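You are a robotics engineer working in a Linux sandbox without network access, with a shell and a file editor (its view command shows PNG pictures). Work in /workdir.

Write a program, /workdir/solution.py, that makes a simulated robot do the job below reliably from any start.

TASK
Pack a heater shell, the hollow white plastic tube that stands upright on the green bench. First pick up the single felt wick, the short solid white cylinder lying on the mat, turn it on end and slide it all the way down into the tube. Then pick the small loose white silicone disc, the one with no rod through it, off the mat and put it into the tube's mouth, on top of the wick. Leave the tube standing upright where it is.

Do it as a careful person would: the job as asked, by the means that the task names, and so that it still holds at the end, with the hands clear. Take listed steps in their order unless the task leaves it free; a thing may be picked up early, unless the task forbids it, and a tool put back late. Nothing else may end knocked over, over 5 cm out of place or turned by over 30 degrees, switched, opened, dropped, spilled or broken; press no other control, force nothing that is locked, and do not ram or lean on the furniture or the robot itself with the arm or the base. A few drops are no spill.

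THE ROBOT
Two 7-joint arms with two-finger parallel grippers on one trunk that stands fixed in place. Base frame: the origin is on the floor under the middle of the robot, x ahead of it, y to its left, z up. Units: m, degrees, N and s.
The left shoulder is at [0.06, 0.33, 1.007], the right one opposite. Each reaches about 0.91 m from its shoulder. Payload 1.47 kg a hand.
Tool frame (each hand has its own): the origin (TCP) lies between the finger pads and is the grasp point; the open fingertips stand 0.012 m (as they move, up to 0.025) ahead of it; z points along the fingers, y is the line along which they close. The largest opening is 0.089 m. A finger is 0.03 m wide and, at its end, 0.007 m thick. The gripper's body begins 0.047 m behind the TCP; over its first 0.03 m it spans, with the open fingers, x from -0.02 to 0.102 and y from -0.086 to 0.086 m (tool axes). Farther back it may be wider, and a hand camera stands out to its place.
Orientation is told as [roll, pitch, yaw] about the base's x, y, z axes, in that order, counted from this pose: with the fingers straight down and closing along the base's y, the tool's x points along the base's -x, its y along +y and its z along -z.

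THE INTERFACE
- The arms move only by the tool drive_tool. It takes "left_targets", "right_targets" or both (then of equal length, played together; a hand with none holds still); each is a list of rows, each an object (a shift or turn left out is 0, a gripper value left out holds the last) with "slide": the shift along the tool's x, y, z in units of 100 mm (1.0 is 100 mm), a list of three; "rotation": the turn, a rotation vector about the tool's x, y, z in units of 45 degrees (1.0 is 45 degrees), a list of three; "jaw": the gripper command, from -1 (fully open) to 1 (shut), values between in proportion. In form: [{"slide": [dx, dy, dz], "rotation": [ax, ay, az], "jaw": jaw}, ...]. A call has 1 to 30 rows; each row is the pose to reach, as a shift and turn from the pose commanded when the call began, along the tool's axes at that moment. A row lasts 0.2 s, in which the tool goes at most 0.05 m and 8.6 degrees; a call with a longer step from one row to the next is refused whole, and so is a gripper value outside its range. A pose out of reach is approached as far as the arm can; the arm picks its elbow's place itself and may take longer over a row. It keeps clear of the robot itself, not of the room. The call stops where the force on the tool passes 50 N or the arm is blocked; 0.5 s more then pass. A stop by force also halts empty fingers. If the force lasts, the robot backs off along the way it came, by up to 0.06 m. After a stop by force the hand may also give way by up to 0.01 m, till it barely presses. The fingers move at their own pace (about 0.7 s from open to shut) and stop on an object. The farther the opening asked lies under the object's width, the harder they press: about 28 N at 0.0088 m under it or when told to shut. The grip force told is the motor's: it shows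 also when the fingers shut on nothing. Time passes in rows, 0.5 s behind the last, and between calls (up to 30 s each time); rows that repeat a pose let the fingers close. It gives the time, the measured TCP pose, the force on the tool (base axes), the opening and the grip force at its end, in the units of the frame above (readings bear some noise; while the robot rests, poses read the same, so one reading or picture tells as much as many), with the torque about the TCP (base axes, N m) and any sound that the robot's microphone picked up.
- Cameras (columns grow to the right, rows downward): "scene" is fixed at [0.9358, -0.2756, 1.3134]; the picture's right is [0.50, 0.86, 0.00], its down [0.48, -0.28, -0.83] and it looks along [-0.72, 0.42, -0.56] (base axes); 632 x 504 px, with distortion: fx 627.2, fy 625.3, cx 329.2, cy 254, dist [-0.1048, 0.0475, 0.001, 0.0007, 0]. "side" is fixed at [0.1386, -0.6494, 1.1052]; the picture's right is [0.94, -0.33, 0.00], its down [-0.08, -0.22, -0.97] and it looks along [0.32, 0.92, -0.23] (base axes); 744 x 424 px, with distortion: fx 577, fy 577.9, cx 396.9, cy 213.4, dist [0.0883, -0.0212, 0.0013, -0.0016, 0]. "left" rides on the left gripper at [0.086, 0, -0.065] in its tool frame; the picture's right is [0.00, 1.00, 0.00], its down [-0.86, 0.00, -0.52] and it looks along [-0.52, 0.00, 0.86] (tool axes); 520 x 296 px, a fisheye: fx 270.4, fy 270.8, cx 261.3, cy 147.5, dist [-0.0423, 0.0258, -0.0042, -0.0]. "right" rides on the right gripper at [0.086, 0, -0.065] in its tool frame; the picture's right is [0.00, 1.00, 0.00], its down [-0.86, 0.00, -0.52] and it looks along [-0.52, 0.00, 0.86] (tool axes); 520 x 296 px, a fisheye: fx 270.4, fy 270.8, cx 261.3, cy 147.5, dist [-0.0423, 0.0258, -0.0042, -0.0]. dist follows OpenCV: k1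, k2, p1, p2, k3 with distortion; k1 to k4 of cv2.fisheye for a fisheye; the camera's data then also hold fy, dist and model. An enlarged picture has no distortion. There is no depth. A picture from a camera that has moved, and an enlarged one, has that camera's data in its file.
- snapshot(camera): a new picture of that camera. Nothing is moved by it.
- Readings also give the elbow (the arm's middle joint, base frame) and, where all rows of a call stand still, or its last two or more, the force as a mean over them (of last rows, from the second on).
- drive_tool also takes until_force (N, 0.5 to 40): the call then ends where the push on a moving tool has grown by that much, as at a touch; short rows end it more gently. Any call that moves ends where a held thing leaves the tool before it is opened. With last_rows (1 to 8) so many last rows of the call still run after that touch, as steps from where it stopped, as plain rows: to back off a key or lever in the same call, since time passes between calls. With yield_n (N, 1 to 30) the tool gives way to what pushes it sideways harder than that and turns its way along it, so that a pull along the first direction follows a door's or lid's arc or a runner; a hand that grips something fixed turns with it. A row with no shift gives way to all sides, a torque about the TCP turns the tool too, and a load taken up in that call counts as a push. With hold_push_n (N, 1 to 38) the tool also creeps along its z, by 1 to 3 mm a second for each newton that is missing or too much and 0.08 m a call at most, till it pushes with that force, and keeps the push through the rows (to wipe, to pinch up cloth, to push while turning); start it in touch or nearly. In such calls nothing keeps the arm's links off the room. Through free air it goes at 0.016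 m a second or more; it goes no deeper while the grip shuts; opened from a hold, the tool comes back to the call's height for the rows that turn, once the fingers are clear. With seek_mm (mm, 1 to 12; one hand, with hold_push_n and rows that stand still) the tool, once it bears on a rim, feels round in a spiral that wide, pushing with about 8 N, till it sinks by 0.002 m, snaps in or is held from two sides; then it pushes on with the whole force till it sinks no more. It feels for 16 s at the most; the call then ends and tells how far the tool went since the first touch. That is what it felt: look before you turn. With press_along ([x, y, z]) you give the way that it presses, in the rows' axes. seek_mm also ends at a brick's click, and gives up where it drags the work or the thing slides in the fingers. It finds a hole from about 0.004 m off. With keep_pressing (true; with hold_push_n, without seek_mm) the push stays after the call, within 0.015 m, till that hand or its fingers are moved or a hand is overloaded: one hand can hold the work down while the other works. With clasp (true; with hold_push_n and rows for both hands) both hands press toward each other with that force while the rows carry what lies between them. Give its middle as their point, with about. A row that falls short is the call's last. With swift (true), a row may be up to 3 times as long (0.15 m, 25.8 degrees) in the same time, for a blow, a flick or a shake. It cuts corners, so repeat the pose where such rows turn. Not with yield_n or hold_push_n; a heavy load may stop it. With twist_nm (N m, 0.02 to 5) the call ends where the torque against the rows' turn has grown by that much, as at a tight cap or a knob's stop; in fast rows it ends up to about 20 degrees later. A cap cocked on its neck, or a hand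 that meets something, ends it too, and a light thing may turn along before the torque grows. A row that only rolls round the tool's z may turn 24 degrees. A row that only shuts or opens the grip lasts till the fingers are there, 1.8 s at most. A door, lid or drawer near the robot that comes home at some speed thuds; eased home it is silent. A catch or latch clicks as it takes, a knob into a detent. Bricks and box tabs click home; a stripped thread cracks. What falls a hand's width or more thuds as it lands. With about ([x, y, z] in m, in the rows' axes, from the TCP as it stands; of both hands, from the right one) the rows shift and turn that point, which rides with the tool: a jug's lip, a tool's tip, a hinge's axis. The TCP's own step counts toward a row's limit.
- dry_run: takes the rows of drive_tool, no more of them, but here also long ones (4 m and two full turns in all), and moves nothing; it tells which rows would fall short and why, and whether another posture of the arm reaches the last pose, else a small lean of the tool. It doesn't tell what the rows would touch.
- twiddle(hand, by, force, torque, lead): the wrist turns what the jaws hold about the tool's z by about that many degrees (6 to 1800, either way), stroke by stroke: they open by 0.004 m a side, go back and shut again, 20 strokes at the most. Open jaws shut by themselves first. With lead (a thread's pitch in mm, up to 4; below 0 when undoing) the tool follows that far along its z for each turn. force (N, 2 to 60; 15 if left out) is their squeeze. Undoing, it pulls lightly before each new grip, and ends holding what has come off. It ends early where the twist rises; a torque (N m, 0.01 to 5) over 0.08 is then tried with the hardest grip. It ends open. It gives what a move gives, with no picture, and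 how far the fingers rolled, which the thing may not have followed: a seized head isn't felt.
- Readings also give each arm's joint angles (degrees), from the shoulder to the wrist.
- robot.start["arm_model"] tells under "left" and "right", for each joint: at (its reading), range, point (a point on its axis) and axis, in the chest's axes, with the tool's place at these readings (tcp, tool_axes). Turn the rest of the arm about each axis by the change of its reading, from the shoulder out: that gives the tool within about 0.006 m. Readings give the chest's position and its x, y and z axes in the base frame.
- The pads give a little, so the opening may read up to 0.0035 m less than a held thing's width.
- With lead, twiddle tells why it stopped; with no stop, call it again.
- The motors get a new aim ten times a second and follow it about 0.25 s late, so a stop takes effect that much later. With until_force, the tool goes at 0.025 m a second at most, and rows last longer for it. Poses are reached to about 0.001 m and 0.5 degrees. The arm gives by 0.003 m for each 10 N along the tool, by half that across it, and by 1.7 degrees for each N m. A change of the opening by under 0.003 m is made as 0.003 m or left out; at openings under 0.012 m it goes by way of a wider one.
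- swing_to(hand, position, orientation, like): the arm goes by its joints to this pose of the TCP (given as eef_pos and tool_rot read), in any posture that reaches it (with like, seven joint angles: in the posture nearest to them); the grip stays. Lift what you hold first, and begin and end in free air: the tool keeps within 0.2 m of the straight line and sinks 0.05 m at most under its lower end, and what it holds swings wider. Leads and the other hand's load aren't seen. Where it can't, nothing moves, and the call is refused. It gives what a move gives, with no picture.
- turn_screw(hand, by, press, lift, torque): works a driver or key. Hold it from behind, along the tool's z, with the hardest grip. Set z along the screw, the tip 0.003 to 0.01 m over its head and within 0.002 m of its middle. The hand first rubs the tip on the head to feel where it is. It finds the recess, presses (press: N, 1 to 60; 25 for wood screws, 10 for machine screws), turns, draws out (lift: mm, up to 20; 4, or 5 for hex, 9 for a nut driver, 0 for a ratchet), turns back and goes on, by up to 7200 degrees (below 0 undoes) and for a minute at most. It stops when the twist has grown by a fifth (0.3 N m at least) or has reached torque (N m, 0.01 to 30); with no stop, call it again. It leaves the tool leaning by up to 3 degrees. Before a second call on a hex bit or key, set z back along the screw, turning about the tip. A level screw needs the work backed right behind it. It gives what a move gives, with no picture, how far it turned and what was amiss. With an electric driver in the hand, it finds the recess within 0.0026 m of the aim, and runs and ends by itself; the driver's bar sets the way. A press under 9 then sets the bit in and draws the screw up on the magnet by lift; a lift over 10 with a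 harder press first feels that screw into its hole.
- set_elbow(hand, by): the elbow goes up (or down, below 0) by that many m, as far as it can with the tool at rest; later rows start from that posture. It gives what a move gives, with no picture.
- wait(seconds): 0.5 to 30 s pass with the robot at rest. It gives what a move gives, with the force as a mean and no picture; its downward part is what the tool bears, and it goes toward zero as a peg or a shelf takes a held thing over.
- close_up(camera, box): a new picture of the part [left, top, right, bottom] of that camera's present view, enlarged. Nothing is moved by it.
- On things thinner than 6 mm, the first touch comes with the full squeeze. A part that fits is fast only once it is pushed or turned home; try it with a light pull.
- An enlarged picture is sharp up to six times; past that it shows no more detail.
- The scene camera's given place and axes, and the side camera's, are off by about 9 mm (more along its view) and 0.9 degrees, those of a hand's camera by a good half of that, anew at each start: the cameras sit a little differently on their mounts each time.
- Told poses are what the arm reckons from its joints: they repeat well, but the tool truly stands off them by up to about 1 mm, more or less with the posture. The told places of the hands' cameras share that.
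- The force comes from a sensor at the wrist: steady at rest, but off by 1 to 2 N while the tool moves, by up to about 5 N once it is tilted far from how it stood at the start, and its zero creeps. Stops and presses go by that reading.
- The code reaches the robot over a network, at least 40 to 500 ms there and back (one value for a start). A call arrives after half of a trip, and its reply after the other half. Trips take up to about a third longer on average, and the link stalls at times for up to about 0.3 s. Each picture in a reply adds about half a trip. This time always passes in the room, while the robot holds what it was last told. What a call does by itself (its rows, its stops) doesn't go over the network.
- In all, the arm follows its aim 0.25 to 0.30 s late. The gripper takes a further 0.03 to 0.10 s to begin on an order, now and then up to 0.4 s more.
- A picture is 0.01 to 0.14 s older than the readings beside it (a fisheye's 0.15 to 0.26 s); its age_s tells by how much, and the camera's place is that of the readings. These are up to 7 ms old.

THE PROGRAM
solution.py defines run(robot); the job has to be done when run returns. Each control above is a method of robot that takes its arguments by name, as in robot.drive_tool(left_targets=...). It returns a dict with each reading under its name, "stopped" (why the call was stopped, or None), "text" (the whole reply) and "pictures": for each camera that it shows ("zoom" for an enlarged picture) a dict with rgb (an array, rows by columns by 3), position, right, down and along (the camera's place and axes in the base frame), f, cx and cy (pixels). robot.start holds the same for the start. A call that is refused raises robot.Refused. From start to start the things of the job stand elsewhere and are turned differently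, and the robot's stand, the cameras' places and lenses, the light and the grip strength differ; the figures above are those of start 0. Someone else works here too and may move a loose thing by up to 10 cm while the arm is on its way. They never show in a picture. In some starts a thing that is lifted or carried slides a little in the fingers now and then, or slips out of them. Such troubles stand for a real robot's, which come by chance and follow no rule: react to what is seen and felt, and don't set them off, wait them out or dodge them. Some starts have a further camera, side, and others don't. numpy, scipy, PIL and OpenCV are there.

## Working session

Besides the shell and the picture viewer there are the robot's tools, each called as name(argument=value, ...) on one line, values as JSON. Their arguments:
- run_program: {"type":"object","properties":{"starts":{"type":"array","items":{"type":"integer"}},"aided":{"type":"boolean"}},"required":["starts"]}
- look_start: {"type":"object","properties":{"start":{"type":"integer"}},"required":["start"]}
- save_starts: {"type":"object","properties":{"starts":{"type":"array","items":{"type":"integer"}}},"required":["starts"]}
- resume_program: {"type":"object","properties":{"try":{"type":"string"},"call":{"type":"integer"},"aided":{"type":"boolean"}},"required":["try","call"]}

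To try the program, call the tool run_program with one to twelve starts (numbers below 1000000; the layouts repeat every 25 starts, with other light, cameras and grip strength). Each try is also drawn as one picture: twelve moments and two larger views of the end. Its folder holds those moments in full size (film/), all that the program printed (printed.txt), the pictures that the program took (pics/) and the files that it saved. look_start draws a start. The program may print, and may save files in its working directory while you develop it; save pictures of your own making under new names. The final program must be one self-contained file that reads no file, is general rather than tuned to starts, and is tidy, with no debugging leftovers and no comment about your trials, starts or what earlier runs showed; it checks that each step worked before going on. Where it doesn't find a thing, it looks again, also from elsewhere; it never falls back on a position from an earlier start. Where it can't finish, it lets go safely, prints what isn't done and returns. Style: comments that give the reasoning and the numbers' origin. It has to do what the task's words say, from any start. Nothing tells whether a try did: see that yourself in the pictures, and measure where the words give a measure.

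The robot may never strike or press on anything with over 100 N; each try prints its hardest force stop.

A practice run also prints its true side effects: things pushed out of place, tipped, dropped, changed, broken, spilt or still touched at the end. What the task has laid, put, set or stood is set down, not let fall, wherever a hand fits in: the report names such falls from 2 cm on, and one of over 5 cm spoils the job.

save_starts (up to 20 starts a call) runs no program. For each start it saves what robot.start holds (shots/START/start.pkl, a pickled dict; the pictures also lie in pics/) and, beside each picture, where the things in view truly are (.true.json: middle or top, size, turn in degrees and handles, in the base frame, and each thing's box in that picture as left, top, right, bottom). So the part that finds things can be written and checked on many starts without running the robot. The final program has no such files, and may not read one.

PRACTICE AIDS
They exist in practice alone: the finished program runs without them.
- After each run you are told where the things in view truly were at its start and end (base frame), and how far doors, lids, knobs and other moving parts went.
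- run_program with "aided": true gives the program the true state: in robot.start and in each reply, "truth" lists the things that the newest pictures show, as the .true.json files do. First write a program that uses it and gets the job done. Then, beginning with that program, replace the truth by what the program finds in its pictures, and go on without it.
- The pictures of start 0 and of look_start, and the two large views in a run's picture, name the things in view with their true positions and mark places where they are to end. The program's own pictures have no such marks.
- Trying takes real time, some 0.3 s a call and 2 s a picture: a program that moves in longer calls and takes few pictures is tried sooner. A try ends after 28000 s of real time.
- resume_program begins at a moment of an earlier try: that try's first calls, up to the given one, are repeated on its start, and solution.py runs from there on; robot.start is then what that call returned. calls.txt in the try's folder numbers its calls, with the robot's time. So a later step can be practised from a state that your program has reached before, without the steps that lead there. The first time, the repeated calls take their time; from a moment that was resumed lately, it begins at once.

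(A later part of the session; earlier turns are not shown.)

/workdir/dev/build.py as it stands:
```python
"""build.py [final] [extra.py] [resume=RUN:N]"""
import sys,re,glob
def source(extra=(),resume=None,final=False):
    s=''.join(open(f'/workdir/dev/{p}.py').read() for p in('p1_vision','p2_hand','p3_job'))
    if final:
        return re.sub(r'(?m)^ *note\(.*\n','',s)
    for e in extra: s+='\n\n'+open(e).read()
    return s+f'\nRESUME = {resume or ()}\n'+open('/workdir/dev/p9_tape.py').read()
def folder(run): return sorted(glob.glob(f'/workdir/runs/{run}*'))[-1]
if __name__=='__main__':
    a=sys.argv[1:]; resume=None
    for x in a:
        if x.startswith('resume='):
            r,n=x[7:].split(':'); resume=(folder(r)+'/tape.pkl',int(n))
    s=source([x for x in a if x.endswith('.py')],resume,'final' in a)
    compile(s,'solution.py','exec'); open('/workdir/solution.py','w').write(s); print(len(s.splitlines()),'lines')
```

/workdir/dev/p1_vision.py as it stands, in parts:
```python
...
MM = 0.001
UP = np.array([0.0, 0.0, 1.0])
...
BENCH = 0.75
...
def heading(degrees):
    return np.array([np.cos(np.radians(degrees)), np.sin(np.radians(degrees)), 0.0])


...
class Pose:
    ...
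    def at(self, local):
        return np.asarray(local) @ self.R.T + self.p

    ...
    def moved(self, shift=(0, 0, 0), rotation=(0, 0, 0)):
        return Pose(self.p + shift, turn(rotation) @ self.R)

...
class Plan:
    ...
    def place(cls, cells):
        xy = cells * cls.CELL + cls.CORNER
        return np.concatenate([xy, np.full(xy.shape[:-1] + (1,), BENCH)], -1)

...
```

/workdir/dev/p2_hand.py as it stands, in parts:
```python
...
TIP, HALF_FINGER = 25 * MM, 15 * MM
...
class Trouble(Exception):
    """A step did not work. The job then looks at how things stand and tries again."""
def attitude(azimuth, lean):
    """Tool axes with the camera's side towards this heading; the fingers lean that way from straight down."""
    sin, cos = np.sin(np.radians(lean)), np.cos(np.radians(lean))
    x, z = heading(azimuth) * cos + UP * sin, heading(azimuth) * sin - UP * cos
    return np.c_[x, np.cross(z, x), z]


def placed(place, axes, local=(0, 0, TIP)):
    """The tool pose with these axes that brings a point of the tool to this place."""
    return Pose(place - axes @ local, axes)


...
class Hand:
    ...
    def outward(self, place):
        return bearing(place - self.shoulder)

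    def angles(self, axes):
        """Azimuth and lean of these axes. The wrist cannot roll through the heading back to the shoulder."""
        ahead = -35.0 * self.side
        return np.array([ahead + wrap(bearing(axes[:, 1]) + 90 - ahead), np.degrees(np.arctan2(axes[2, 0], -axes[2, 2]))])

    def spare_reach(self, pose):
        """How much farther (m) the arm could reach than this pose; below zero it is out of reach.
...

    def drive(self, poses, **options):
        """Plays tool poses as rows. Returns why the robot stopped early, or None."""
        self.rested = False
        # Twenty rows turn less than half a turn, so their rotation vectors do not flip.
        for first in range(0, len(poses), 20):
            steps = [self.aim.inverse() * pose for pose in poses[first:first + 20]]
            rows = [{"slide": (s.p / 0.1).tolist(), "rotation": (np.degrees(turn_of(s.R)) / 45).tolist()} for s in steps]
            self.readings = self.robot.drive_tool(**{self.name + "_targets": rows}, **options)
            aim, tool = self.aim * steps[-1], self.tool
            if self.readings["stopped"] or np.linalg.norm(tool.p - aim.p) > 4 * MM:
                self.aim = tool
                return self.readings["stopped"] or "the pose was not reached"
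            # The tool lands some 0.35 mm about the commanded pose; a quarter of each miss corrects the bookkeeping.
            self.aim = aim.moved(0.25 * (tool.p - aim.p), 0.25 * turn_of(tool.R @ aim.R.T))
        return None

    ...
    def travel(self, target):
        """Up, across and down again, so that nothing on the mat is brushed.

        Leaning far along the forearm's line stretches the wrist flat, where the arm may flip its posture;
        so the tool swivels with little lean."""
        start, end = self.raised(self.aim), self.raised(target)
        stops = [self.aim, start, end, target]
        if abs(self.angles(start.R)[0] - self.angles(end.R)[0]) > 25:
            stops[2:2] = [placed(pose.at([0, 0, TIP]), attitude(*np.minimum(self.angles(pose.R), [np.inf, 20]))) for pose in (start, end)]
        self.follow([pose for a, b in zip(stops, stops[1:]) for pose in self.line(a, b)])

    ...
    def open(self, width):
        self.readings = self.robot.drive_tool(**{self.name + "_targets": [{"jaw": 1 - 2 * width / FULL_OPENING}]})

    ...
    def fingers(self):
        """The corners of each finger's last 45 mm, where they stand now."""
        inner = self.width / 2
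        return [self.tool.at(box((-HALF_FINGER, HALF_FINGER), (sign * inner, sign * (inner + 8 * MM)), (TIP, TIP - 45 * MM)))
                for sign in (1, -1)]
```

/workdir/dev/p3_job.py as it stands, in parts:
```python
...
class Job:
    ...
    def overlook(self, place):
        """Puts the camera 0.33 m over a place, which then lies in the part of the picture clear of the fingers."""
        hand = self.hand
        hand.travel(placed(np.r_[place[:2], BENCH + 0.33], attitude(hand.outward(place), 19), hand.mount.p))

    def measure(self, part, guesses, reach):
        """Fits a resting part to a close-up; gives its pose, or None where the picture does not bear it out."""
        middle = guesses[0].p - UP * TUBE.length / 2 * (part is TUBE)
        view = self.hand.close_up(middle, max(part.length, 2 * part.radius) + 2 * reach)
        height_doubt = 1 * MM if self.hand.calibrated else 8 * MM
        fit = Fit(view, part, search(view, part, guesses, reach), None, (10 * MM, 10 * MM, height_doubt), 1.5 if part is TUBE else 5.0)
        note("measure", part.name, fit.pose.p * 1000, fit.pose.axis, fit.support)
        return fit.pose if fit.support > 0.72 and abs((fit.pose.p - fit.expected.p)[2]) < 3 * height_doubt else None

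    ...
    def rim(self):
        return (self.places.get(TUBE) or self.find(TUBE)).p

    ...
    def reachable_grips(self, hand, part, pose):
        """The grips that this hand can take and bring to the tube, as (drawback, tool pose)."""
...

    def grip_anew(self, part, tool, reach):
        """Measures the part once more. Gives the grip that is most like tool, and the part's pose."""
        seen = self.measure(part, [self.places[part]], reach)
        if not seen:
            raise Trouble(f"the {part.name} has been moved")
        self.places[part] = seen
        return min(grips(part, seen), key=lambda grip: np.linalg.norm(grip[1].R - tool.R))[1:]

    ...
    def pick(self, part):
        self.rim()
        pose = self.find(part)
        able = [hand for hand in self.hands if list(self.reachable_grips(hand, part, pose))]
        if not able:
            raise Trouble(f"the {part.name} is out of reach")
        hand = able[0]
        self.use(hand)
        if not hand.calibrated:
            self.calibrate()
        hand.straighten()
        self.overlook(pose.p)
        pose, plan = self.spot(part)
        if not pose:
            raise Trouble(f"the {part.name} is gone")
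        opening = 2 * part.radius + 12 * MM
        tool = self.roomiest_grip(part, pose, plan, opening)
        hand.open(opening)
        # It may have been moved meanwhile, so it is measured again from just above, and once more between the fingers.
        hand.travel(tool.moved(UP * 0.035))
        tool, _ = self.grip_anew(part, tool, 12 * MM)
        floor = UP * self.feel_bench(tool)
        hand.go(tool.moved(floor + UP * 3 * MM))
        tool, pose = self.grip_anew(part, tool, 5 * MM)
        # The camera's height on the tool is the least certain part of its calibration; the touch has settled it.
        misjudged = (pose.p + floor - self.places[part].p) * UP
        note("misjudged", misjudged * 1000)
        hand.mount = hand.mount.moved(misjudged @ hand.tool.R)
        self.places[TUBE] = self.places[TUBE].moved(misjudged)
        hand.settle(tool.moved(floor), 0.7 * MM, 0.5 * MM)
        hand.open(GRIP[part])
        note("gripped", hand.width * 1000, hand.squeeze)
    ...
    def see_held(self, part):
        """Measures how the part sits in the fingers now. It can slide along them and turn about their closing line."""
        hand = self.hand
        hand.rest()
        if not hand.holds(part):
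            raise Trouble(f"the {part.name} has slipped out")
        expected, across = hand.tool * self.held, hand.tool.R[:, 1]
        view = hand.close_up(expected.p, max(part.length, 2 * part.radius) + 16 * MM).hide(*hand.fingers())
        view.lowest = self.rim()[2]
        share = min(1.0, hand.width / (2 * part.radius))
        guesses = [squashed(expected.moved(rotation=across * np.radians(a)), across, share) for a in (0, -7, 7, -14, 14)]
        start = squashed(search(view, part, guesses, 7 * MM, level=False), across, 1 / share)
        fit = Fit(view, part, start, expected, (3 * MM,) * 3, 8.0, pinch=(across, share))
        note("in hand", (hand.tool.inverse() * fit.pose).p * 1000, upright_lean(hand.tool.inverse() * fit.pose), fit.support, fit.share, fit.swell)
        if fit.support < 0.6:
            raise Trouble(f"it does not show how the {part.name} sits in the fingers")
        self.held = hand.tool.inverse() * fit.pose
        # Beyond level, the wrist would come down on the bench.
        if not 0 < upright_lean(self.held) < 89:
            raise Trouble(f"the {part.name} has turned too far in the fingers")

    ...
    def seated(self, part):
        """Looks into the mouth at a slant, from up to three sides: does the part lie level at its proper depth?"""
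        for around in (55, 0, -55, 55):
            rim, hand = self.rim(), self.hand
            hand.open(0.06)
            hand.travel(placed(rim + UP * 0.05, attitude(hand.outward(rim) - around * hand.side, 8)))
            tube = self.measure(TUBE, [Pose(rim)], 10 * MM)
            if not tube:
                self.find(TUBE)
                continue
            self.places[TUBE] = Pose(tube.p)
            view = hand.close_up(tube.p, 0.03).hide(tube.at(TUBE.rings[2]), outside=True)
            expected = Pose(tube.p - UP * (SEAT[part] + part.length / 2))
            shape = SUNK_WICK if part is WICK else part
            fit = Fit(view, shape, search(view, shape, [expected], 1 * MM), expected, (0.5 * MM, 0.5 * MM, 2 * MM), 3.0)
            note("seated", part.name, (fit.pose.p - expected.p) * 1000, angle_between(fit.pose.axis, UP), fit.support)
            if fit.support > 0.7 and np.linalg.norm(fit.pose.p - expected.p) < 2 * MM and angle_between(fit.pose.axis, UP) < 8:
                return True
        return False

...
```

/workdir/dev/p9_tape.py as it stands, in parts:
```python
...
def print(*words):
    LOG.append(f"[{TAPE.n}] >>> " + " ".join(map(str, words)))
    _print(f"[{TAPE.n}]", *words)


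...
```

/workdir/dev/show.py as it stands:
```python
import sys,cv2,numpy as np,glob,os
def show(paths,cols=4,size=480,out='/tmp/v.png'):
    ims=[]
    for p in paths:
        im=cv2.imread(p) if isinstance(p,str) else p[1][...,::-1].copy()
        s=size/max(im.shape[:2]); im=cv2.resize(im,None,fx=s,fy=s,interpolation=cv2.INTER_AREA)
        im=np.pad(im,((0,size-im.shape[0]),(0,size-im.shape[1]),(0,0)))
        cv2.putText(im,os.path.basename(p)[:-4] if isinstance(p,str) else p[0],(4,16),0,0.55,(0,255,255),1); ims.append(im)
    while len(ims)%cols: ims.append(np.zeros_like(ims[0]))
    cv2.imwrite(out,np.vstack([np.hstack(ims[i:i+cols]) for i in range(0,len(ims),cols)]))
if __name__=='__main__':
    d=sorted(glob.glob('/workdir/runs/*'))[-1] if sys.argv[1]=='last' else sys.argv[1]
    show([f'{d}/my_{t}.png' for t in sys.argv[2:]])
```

View /tmp/v.png

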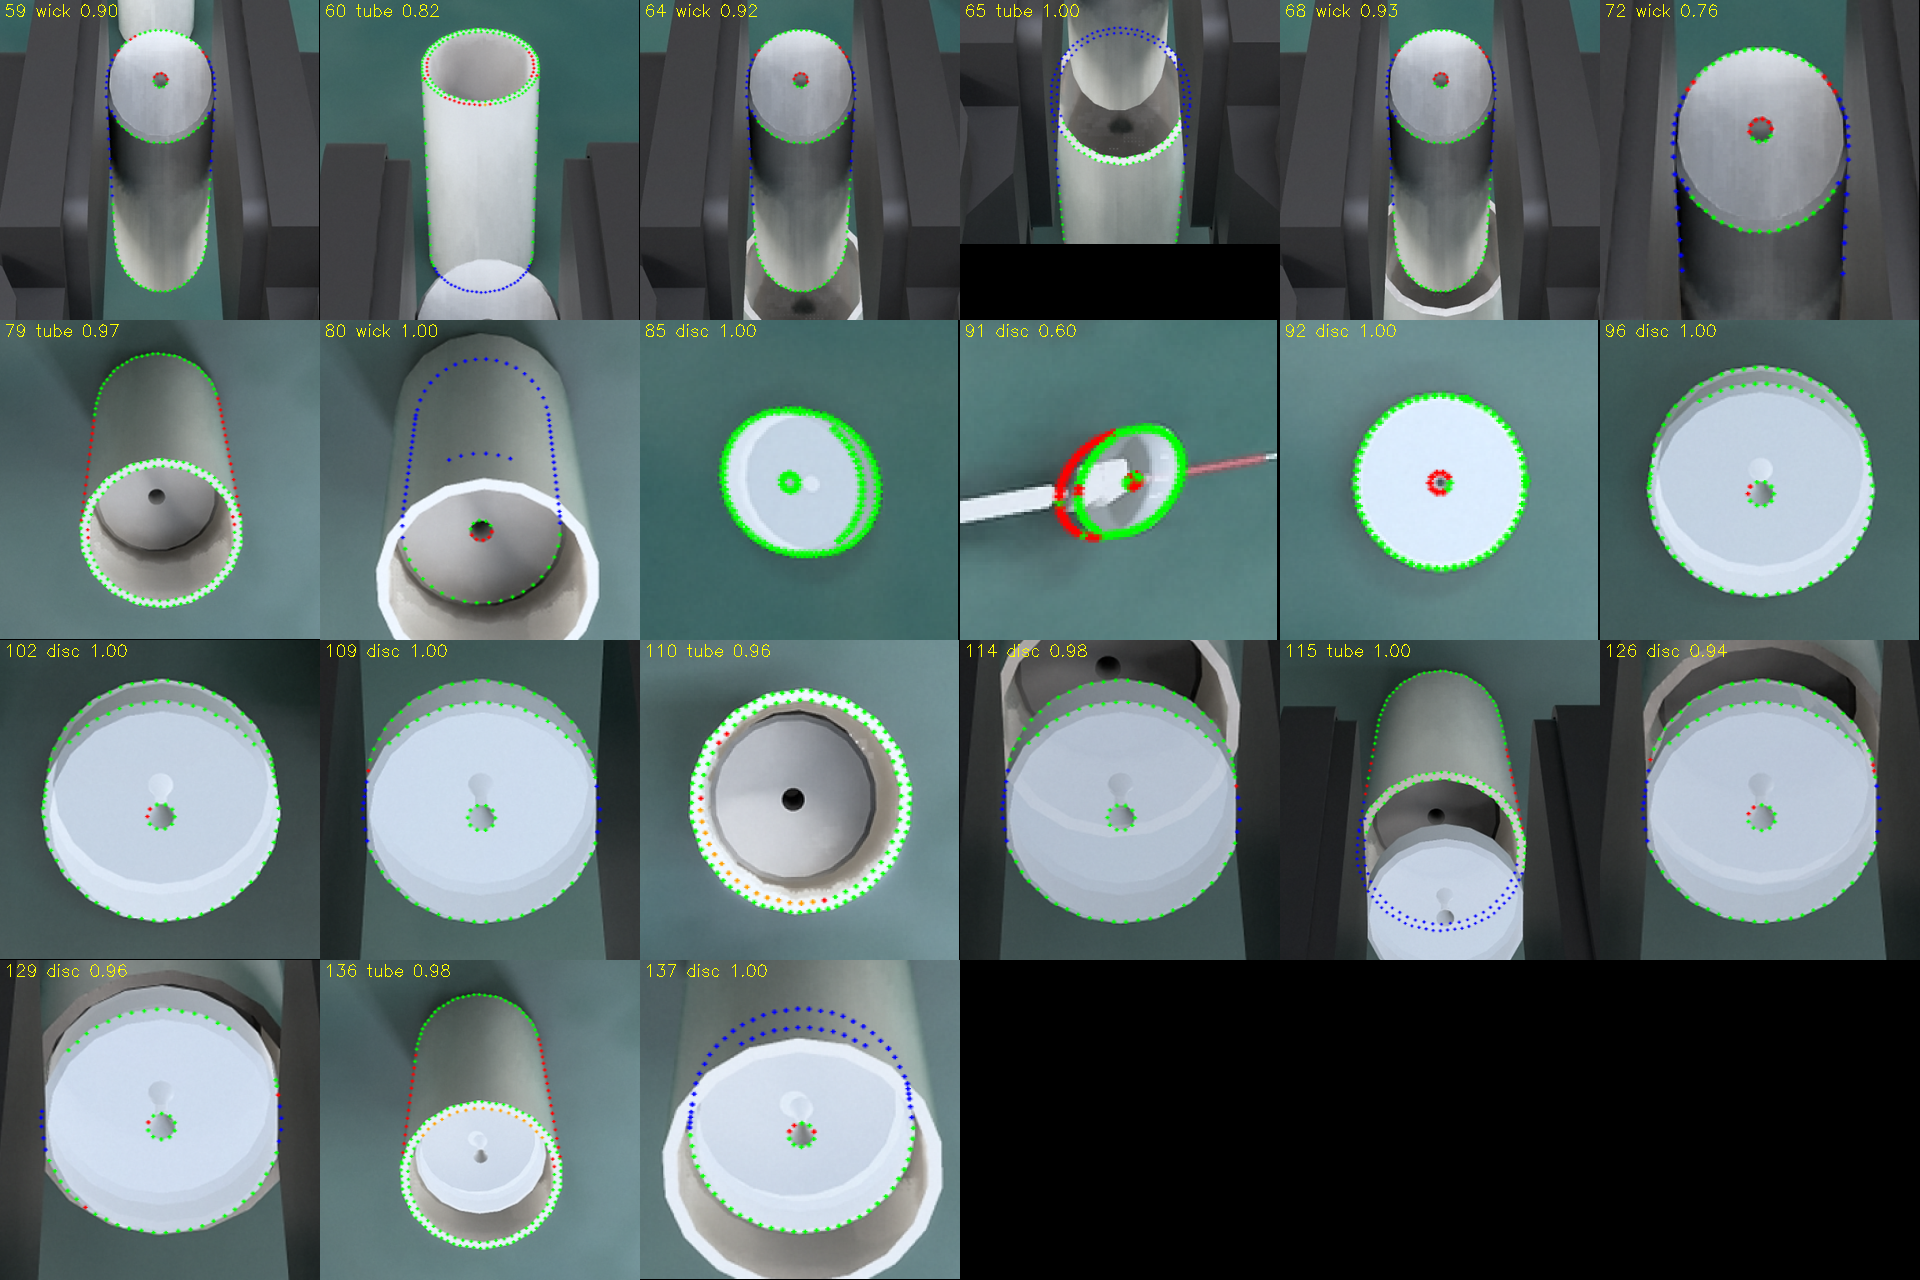

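```bash
cd /workdir && python3 - <<'EOF'
def rep(a,b):
    global s
    assert s.count(a)==1,(s.count(a),a)
    s=s.replace(a,b)
p='/workdir/dev/p2_hand.py'; s=open(p).read()
rep('''    def drive(self, poses, **options):''','''    def within_reach(self, pose):
        """The pose, drawn back towards the shoulder if the arm would be nearly stretched there."""
        return pose.moved(heading(self.outward(pose.p)) * 1.2 * np.clip(self.spare_reach(pose) - 15 * MM, -0.15, 0))

    def drive(self, poses, **options):''')
rep('''            stops[2:2] = [placed(pose.at([0, 0, TIP]), attitude(*np.minimum(self.angles(pose.R), [np.inf, 20]))) for pose in (start, end)]
''','''            stops[2:2] = [self.within_reach(placed(pose.at([0, 0, TIP]), attitude(*np.minimum(self.angles(pose.R), [np.inf, 20]))))
                          for pose in (start, end)]
''')
open(p,'w').write(s)
p='/workdir/dev/p3_job.py'; s=open(p).read()
rep('''        hand.travel(placed(np.r_[place[:2], BENCH + 0.33], attitude(hand.outward(place), 19), hand.mount.p))
''','''        hand.travel(hand.within_reach(placed(np.r_[place[:2], BENCH + 0.33], attitude(hand.outward(place), 19), hand.mount.p)))
''')
rep('''        able = [hand for hand in self.hands if list(self.reachable_grips(hand, part, pose))]
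        if not able:
            raise Trouble(f"the {part.name} is out of reach")
        hand = able[0]
''','''        # The right hand does the work, unless it would have to stretch and lean where the left would not.
        choices = [(drawback + 8 * (hand.name == "left"), hand) for hand in self.hands
                   for drawback, _ in self.reachable_grips(hand, part, pose)]
        if not choices:
            raise Trouble(f"the {part.name} is out of reach")
        hand = min(choices, key=lambda choice: choice[0])[1]
''')
rep('''        view.lowest = self.rim()[2]
''','''        view.lowest = self.rim()[2] - 2.5 * MM
''')
rep('''            hand.travel(placed(rim + UP * 0.05, attitude(hand.outward(rim) - around * hand.side, 8)))
''','''            hand.travel(hand.within_reach(placed(rim + UP * 0.05, attitude(hand.outward(rim) - around * hand.side, 8))))
''')
open(p,'w').write(s)
EOF
cat > dev/stats.py <<'EOF'
import glob,re,sys,numpy as np
rows=[]
for f in sorted(glob.glob('/workdir/runs/*/log.txt')):
    if f.split('/')[-2][:3]<(sys.argv[1] if len(sys.argv)>1 else '0'): continue
    for l in open(f):
        m=re.match(r'\[(\d+)\] measure (\w+) (\[.*?\]) (\[.*?\]) ([\d.]+)',l)
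        if m and 0.45<float(m[5])<0.9: print(f.split('/')[-2],l.strip())
EOF
python3 dev/stats.py; python3 dev/replay.py 012_start42 9 44
```

```text
012_start42 [43] measure wick [509.8, 84.62, 759.38] [-0.71, 0.71, 0.0] 0.84
012_start55 [13] measure wick [550.91, 46.02, 777.09] [0.01, -0.01, 1.0] 0.54
012_start55 [15] measure wick [437.75, 14.61, 753.95] [-0.69, 0.72, 0.07] 0.46
012_start55 [51] measure wick [438.78, 14.38, 758.58] [-0.71, 0.71, -0.0] 0.83
012_start55 [91] measure disc [847.53, -72.72, 752.74] [-0.12, -0.04, 0.99] 0.6
012_start57 [43] measure wick [545.4, 48.98, 758.48] [-0.71, 0.71, -0.0] 0.87
012_start60 [46] measure wick [509.26, 14.09, 758.63] [-0.71, 0.71, -0.0] 0.86
```

View /tmp/v.png

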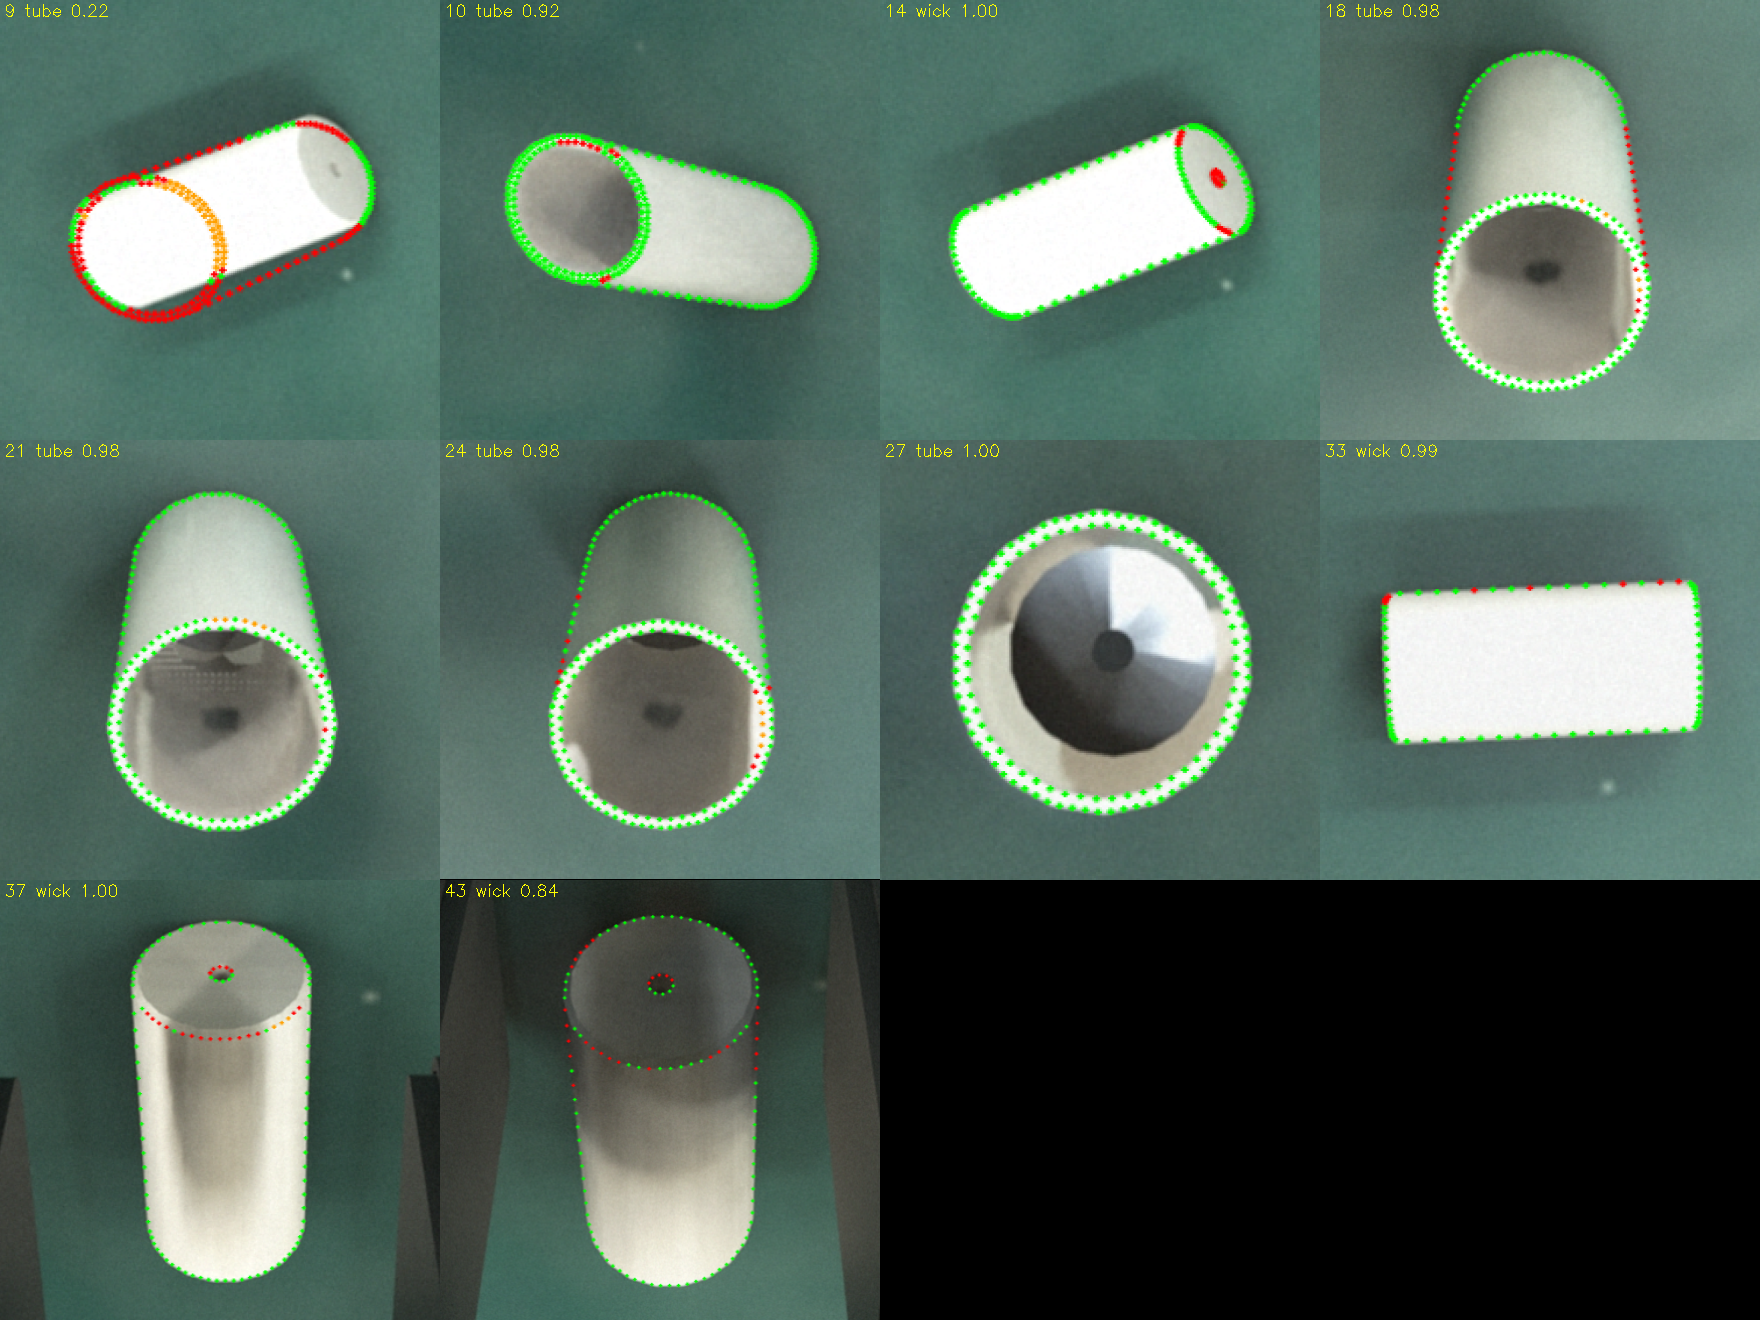

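```bash
cd /workdir && head -12 runs/012_start55/log.txt; python3 dev/replay.py 012_start55 9 20
```

```text
[9] measure tube [549.58, 49.29, 804.48] [0.0, 0.0, 1.0] 0.9
[13] measure wick [550.91, 46.02, 777.09] [0.01, -0.01, 1.0] 0.54
[14] measure wick [602.08, 103.07, 743.9] [-0.01, 0.01, 1.0] 0.42
[15] measure wick [437.75, 14.61, 753.95] [-0.69, 0.72, 0.07] 0.46
[19] measure wick [442.64, 14.38, 760.35] [-0.71, 0.7, 0.07] 0.99
[23] measure tube [550.53, 52.08, 804.52] [0.0, 0.0, 1.0] 0.98
[26] measure tube [550.18, 46.15, 800.69] [0.0, 0.0, 1.0] 1.0
[29] measure tube [544.33, 49.98, 800.12] [-0.0, -0.0, 1.0] 0.98
[32] measure tube [544.08, 49.87, 799.96] [-0.0, -0.0, 1.0] 1.0
[35] measure tube [544.36, 49.63, 800.62] [0.0, 0.0, 1.0] 1.0
[35] calibrated 5 [-0.98, 5.01, 6.3] [0.22, -0.38, 0.45] [544.19, 49.94, 800.05] 1.26
[41] measure wick [438.09, 14.47, 757.45] [-0.71, 0.71, -0.0] 0.96
```

View /tmp/v.png

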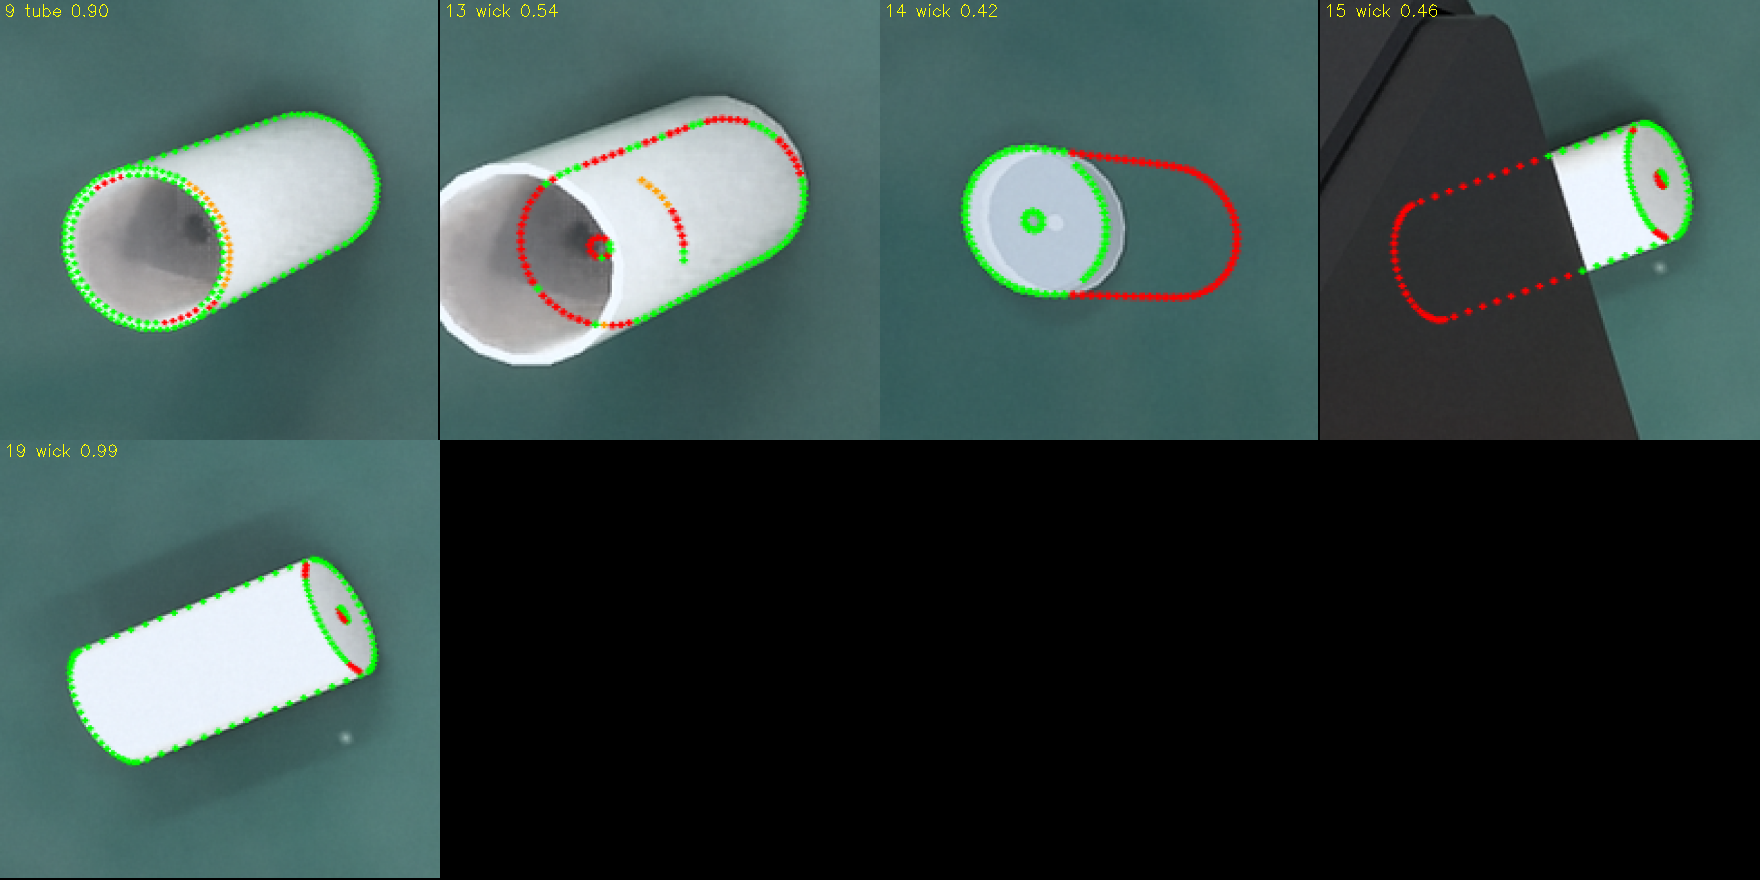

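```bash
cd /workdir && python3 - <<'EOF'
def rep(a,b):
    global s
    assert s.count(a)==1,(s.count(a),a)
    s=s.replace(a,b)
p='/workdir/dev/p3_job.py'; s=open(p).read()
rep('''    def measure(self, part, guesses, reach):
        """Fits a resting part to a close-up; gives its pose, or None where the picture does not bear it out."""
''','''    def measure(self, part, guesses, reach, support=0.8):
        """Fits a resting part to a close-up; gives its pose, or None where the picture does not bear it out.

        Other things, such as a disc on a rod, share up to 0.6 of a part's outline."""
''')
rep("fit.support > 0.72 and","fit.support > support and")
rep('''    def grip_anew(self, part, tool, reach):''','''    def grip_anew(self, part, tool, reach, support):''')
rep('''        seen = self.measure(part, [self.places[part]], reach)
''','''        seen = self.measure(part, [self.places[part]], reach, support)
''')
rep('''        # It may have been moved meanwhile, so it is measured again from just above, and once more between the fingers.
''','''        # It may have been moved meanwhile, so it is measured again from just above, and once more between
        # the fingers, where their shadow swallows some of its outline.
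''')
rep("self.grip_anew(part, tool, 12 * MM)","self.grip_anew(part, tool, 12 * MM, 0.8)")
rep("self.grip_anew(part, tool, 5 * MM)","self.grip_anew(part, tool, 5 * MM, 0.55)")
open(p,'w').write(s)
EOF
python3 dev/build.py
```

```text
1047 lines
```

run_program(starts=[67,58,64,65,66,71])

```text
start 67: the program ran to its end; ended at 128 s after 100 calls; force stops 0; side effects: none; picture: runs/013_start67/film.png
truly, at the start (base frame, m): fibre wick middle [0.509, 0.085, 0.758], turned 45.0 degrees; first shell bore top [0.615, 0.12, 0.752], turned -45.0 degrees; sleeve tub lid middle [0.707, 0.283, 0.798], turned -44.0 degrees; plastic shell middle [0.615, 0.12, 0.775], turned -45.0 degrees; plastic shell middle [0.739, 0.521, 0.869], turned 45.0 degrees; top left small parts cabinet drawer middle [0.77, 0.552, 0.984], slid to 0.0 (shut 0.0, open 0.125); sleeve tub middle [0.707, 0.283, 0.775], turned -44.0 degrees; plastic shell middle [0.761, 0.543, 0.869], turned 49.0 degrees
truly, at the end (base frame, m): fibre wick middle [0.616, 0.121, 0.77], turned 175.0 degrees; first shell bore top [0.615, 0.12, 0.752], turned -45.0 degrees; silicone disc middle [0.737, 0.164, 0.753], turned -75.0 degrees
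truly, parts that move: top left small parts cabinet drawer slides from 0 (shut) to 125 (open) mm: 0 at the start, 0 to 0 on the way, 0 at the end; middle third small parts cabinet drawer slides from 0 (shut) to 125 (open) mm: 0 at the start, 0 to 0 on the way, 0 at the end; bottom third small parts cabinet drawer slides from 0 (shut) to 125 (open) mm: 0 at the start, 0 to 0 on the way, 0 at the end; middle second small parts cabinet drawer slides from 0 (shut) to 125 (open) mm: 0 at the start, 0 to 0 on the way, 0 at the end; middle right small parts cabinet drawer slides from 0 (shut) to 125 (open) mm: 0 at the start, 0 to 0 on the way, 0 at the end; top third small parts cabinet drawer slides from 0 (shut) to 125 (open) mm: 0 at the start, 0 to 0 on the way, 0 at the end; bottom second small parts cabinet drawer slides from 0 (shut) to 125 (open) mm: 0 at the start, 0 to 0 on the way, 0 at the end; bottom right small parts cabinet drawer slides from 0 (shut) to 125 (open) mm: 0 at the start, 0 to 0 on the way, 0 at the end
[2] While packing the wick: the left arm stopped: the pose was not reached
[84] While packing the disc: the left arm stopped: the pose was not reached
[86] While packing the disc: the left arm stopped: the pose was not reached
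[88] While packing the disc: the left arm stopped: the pose was not reached
[90] While packing the disc: the left arm stopped: the pose was not reached
[92] While packing the disc: the left arm stopped: the pose was not reached
[94] While packing the disc: the left arm stopped: the pose was not reached
[96] While packing the disc: the left arm stopped: the pose was not reached
[98] While packing the disc: the left arm stopped: the pose was not reached
[99] Not done: the wick is in the tube, but the disc is not seen lying on it.
[100] The hand is not parked: the left arm stopped: the pose was not reached

start 58: the program ran to its end; ended at 177 s after 132 calls; force stops 0; side effects: none; picture: runs/013_start58/film.png
truly, at the start (base frame, m): fibre wick middle [0.509, 0.014, 0.758], turned 45.0 degrees; first shell bore top [0.615, 0.049, 0.752], turned -45.0 degrees; plastic shell middle [0.615, 0.049, 0.775], turned -45.0 degrees; sleeve tub lid middle [0.707, 0.212, 0.798], turned -44.0 degrees; sleeve tub middle [0.707, 0.212, 0.775], turned -44.0 degrees; plastic shell middle [0.74, 0.45, 0.869], turned 45.0 degrees
truly, at the end (base frame, m): fibre wick middle [0.616, 0.049, 0.77], turned 170.0 degrees; first shell bore top [0.615, 0.05, 0.752], turned -45.0 degrees; silicone disc middle [0.616, 0.049, 0.791], turned -71.0 degrees
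truly, parts that move: top left small parts cabinet drawer slides from 0 (shut) to 125 (open) mm: 0 at the start, 0 to 0 on the way, 0 at the end; middle third small parts cabinet drawer slides from 0 (shut) to 125 (open) mm: 0 at the start, 0 to 0 on the way, 0 at the end; bottom third small parts cabinet drawer slides from 0 (shut) to 125 (open) mm: 0 at the start, 0 to 0 on the way, 0 at the end; middle second small parts cabinet drawer slides from 0 (shut) to 125 (open) mm: 0 at the start, 0 to 0 on the way, 0 at the end; middle right small parts cabinet drawer slides from 0 (shut) to 125 (open) mm: 0 at the start, 0 to 0 on the way, 0 at the end; bottom second small parts cabinet drawer slides from 0 (shut) to 125 (open) mm: 0 at the start, 0 to 0 on the way, 0 at the end; bottom right small parts cabinet drawer slides from 0 (shut) to 125 (open) mm: 0 at the start, 0 to 0 on the way, 0 at the end; top second small parts cabinet drawer slides from 0 (shut) to 125 (open) mm: 0 at the start, 0 to 0 on the way, 0 at the end
[131] Done: the wick is at the bottom of the tube and the disc lies on it.

start 64: the program ran to its end; ended at 206 s after 131 calls; force stops 0; side effects: none; picture: runs/013_start64/film.png
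truly, at the start (base frame, m): fibre wick middle [0.544, -0.021, 0.758], turned 45.0 degrees; first shell bore top [0.651, 0.014, 0.752], turned -45.0 degrees; plastic shell middle [0.651, 0.014, 0.775], turned -45.0 degrees; sleeve tub lid middle [0.743, 0.177, 0.798], turned -44.0 degrees; sleeve tub middle [0.743, 0.177, 0.775], turned -44.0 degrees
truly, at the end (base frame, m): fibre wick middle [0.651, 0.015, 0.77], turned 167.0 degrees; first shell bore top [0.65, 0.014, 0.752], turned -45.0 degrees; silicone disc middle [0.651, 0.014, 0.791], turned 15.0 degrees
truly, parts that move: middle third small parts cabinet drawer slides from 0 (shut) to 125 (open) mm: 0 at the start, 0 to 0 on the way, 0 at the end; middle second small parts cabinet drawer slides from 0 (shut) to 125 (open) mm: 0 at the start, 0 to 0 on the way, 0 at the end; bottom third small parts cabinet drawer slides from 0 (shut) to 125 (open) mm: 0 at the start, 0 to 0 on the way, 0 at the end; top third small parts cabinet drawer slides from 0 (shut) to 125 (open) mm: 0 at the start, 0 to 0 on the way, 0 at the end; middle right small parts cabinet drawer slides from 0 (shut) to 125 (open) mm: 0 at the start, 0 to 0 on the way, 0 at the end; bottom second small parts cabinet drawer slides from 0 (shut) to 125 (open) mm: 0 at the start, 0 to 0 on the way, 0 at the end; bottom right small parts cabinet drawer slides from 0 (shut) to 125 (open) mm: 0 at the start, 0 to 0 on the way, 0 at the end
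[130] Done: the wick is at the bottom of the tube and the disc lies on it.

start 65: the program ran to its end; ended at 230 s after 132 calls; force stops 0; side effects: none; picture: runs/013_start65/film.png
truly, at the start (base frame, m): fibre wick middle [0.544, -0.021, 0.758], turned 45.0 degrees; first shell bore top [0.651, 0.014, 0.752], turned -45.0 degrees; plastic shell middle [0.651, 0.014, 0.775], turned -45.0 degrees; sleeve tub lid middle [0.743, 0.176, 0.798], turned -44.0 degrees; sleeve tub middle [0.743, 0.176, 0.775], turned -44.0 degrees
truly, at the end (base frame, m): fibre wick middle [0.651, 0.014, 0.77], turned 165.0 degrees; first shell bore top [0.651, 0.014, 0.752], turned -48.0 degrees; silicone disc middle [0.651, 0.013, 0.791], turned 56.0 degrees
truly, parts that move: middle third small parts cabinet drawer slides from 0 (shut) to 125 (open) mm: 0 at the start, 0 to 0 on the way, 0 at the end; middle right small parts cabinet drawer slides from 0 (shut) to 125 (open) mm: 0 at the start, 0 to 0 on the way, 0 at the end; bottom third small parts cabinet drawer slides from 0 (shut) to 125 (open) mm: 0 at the start, 0 to 0 on the way, 0 at the end; middle second small parts cabinet drawer slides from 0 (shut) to 125 (open) mm: 0 at the start, 0 to 0 on the way, 0 at the end; bottom right small parts cabinet drawer slides from 0 (shut) to 125 (open) mm: 0 at the start, 0 to 0 on the way, 0 at the end; bottom second small parts cabinet drawer slides from 0 (shut) to 125 (open) mm: 0 at the start, 0 to 0 on the way, 0 at the end
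[131] Done: the wick is at the bottom of the tube and the disc lies on it.

start 66: the program ran to its end; ended at 277 s after 178 calls; force stops 0; side effects: none; picture: runs/013_start66/film.png
truly, at the start (base frame, m): fibre wick middle [0.509, 0.014, 0.758], turned 45.0 degrees; first shell bore top [0.615, 0.05, 0.752], turned -45.0 degrees; plastic shell middle [0.615, 0.05, 0.775], turned -45.0 degrees; sleeve tub lid middle [0.707, 0.212, 0.798], turned -44.0 degrees; sleeve tub middle [0.707, 0.212, 0.775], turned -44.0 degrees
truly, at the end (base frame, m): fibre wick middle [0.615, 0.05, 0.77], turned 168.0 degrees; first shell bore top [0.615, 0.049, 0.752], turned -45.0 degrees; silicone disc middle [0.615, 0.05, 0.791], turned -61.0 degrees
truly, parts that move: top left small parts cabinet drawer slides from 0 (shut) to 125 (open) mm: 0 at the start, 0 to 0 on the way, 0 at the end; top right small parts cabinet drawer slides from 0 (shut) to 125 (open) mm: 0 at the start, 0 to 0 on the way, 0 at the end; middle right small parts cabinet drawer slides from 0 (shut) to 125 (open) mm: 0 at the start, 0 to 0 on the way, 0 at the end; top third small parts cabinet drawer slides from 0 (shut) to 125 (open) mm: 0 at the start, 0 to 0 on the way, 0 at the end; middle third small parts cabinet drawer slides from 0 (shut) to 125 (open) mm: 0 at the start, 0 to 0 on the way, 0 at the end; bottom right small parts cabinet drawer slides from 0 (shut) to 125 (open) mm: 0 at the start, 0 to 0 on the way, 0 at the end; top second small parts cabinet drawer slides from 0 (shut) to 125 (open) mm: 0 at the start, 0 to 0 on the way, 0 at the end; middle second small parts cabinet drawer slides from 0 (shut) to 125 (open) mm: 0 at the start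, 0 to 0 on the way, 0 at the end
[177] Done: the wick is at the bottom of the tube and the disc lies on it.

start 71: the program ran to its end; ended at 250 s after 154 calls; force stops 0; side effects: none; picture: runs/013_start71/film.png
truly, at the start (base frame, m): fibre wick middle [0.474, -0.021, 0.758], turned 45.0 degrees; first shell bore top [0.58, 0.014, 0.752], turned -45.0 degrees; sleeve tub lid middle [0.672, 0.176, 0.798], turned -44.0 degrees; plastic shell middle [0.58, 0.014, 0.775], turned -45.0 degrees; sleeve tub middle [0.672, 0.176, 0.775], turned -44.0 degrees; plastic shell middle [0.704, 0.415, 0.869], turned 45.0 degrees; top left small parts cabinet drawer middle [0.735, 0.446, 0.984], slid to 0.0 (shut 0.0, open 0.125); top second small parts cabinet drawer middle [0.804, 0.377, 0.984], slid to 0.0 (shut 0.0, open 0.125); plastic shell middle [0.725, 0.436, 0.869], turned 49.0 degrees; middle left small parts cabinet drawer middle [0.735, 0.446, 0.887], slid to 0.0 (shut 0.0, open 0.125)
truly, at the end (base frame, m): fibre wick middle [0.579, 0.015, 0.77], turned 6.0 degrees; first shell bore top [0.579, 0.015, 0.752], turned -45.0 degrees; silicone disc middle [0.579, 0.015, 0.791], turned -75.0 degrees; plastic shell middle [0.704, 0.415, 0.869], turned 45.0 degrees; plastic shell middle [0.725, 0.436, 0.869], turned 49.0 degrees; middle left small parts cabinet drawer middle [0.735, 0.446, 0.887], slid to 0.0 (shut 0.0, open 0.125)
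truly, parts that move: top left small parts cabinet drawer slides from 0 (shut) to 125 (open) mm: 0 at the start, 0 to 0 on the way, 0 at the end; top second small parts cabinet drawer slides from 0 (shut) to 125 (open) mm: 0 at the start, 0 to 0 on the way, 0 at the end; middle left small parts cabinet drawer slides from 0 (shut) to 125 (open) mm: 0 at the start, 0 to 0 on the way, 0 at the end; middle third small parts cabinet drawer slides from 0 (shut) to 125 (open) mm: 0 at the start, 0 to 0 on the way, 0 at the end; middle right small parts cabinet drawer slides from 0 (shut) to 125 (open) mm: 0 at the start, 0 to 0 on the way, 0 at the end; top third small parts cabinet drawer slides from 0 (shut) to 125 (open) mm: 0 at the start, 0 to 0 on the way, 0 at the end; bottom third small parts cabinet drawer slides from 0 (shut) to 125 (open) mm: 0 at the start, 0 to 0 on the way, 0 at the end; middle second small parts cabinet drawer slides from 0 (shut) to 125 (open) mm: 0 at the start, 0 to 0 on the way, 0 at the end
[153] Done: the wick is at the bottom of the tube and the disc lies on it.
```

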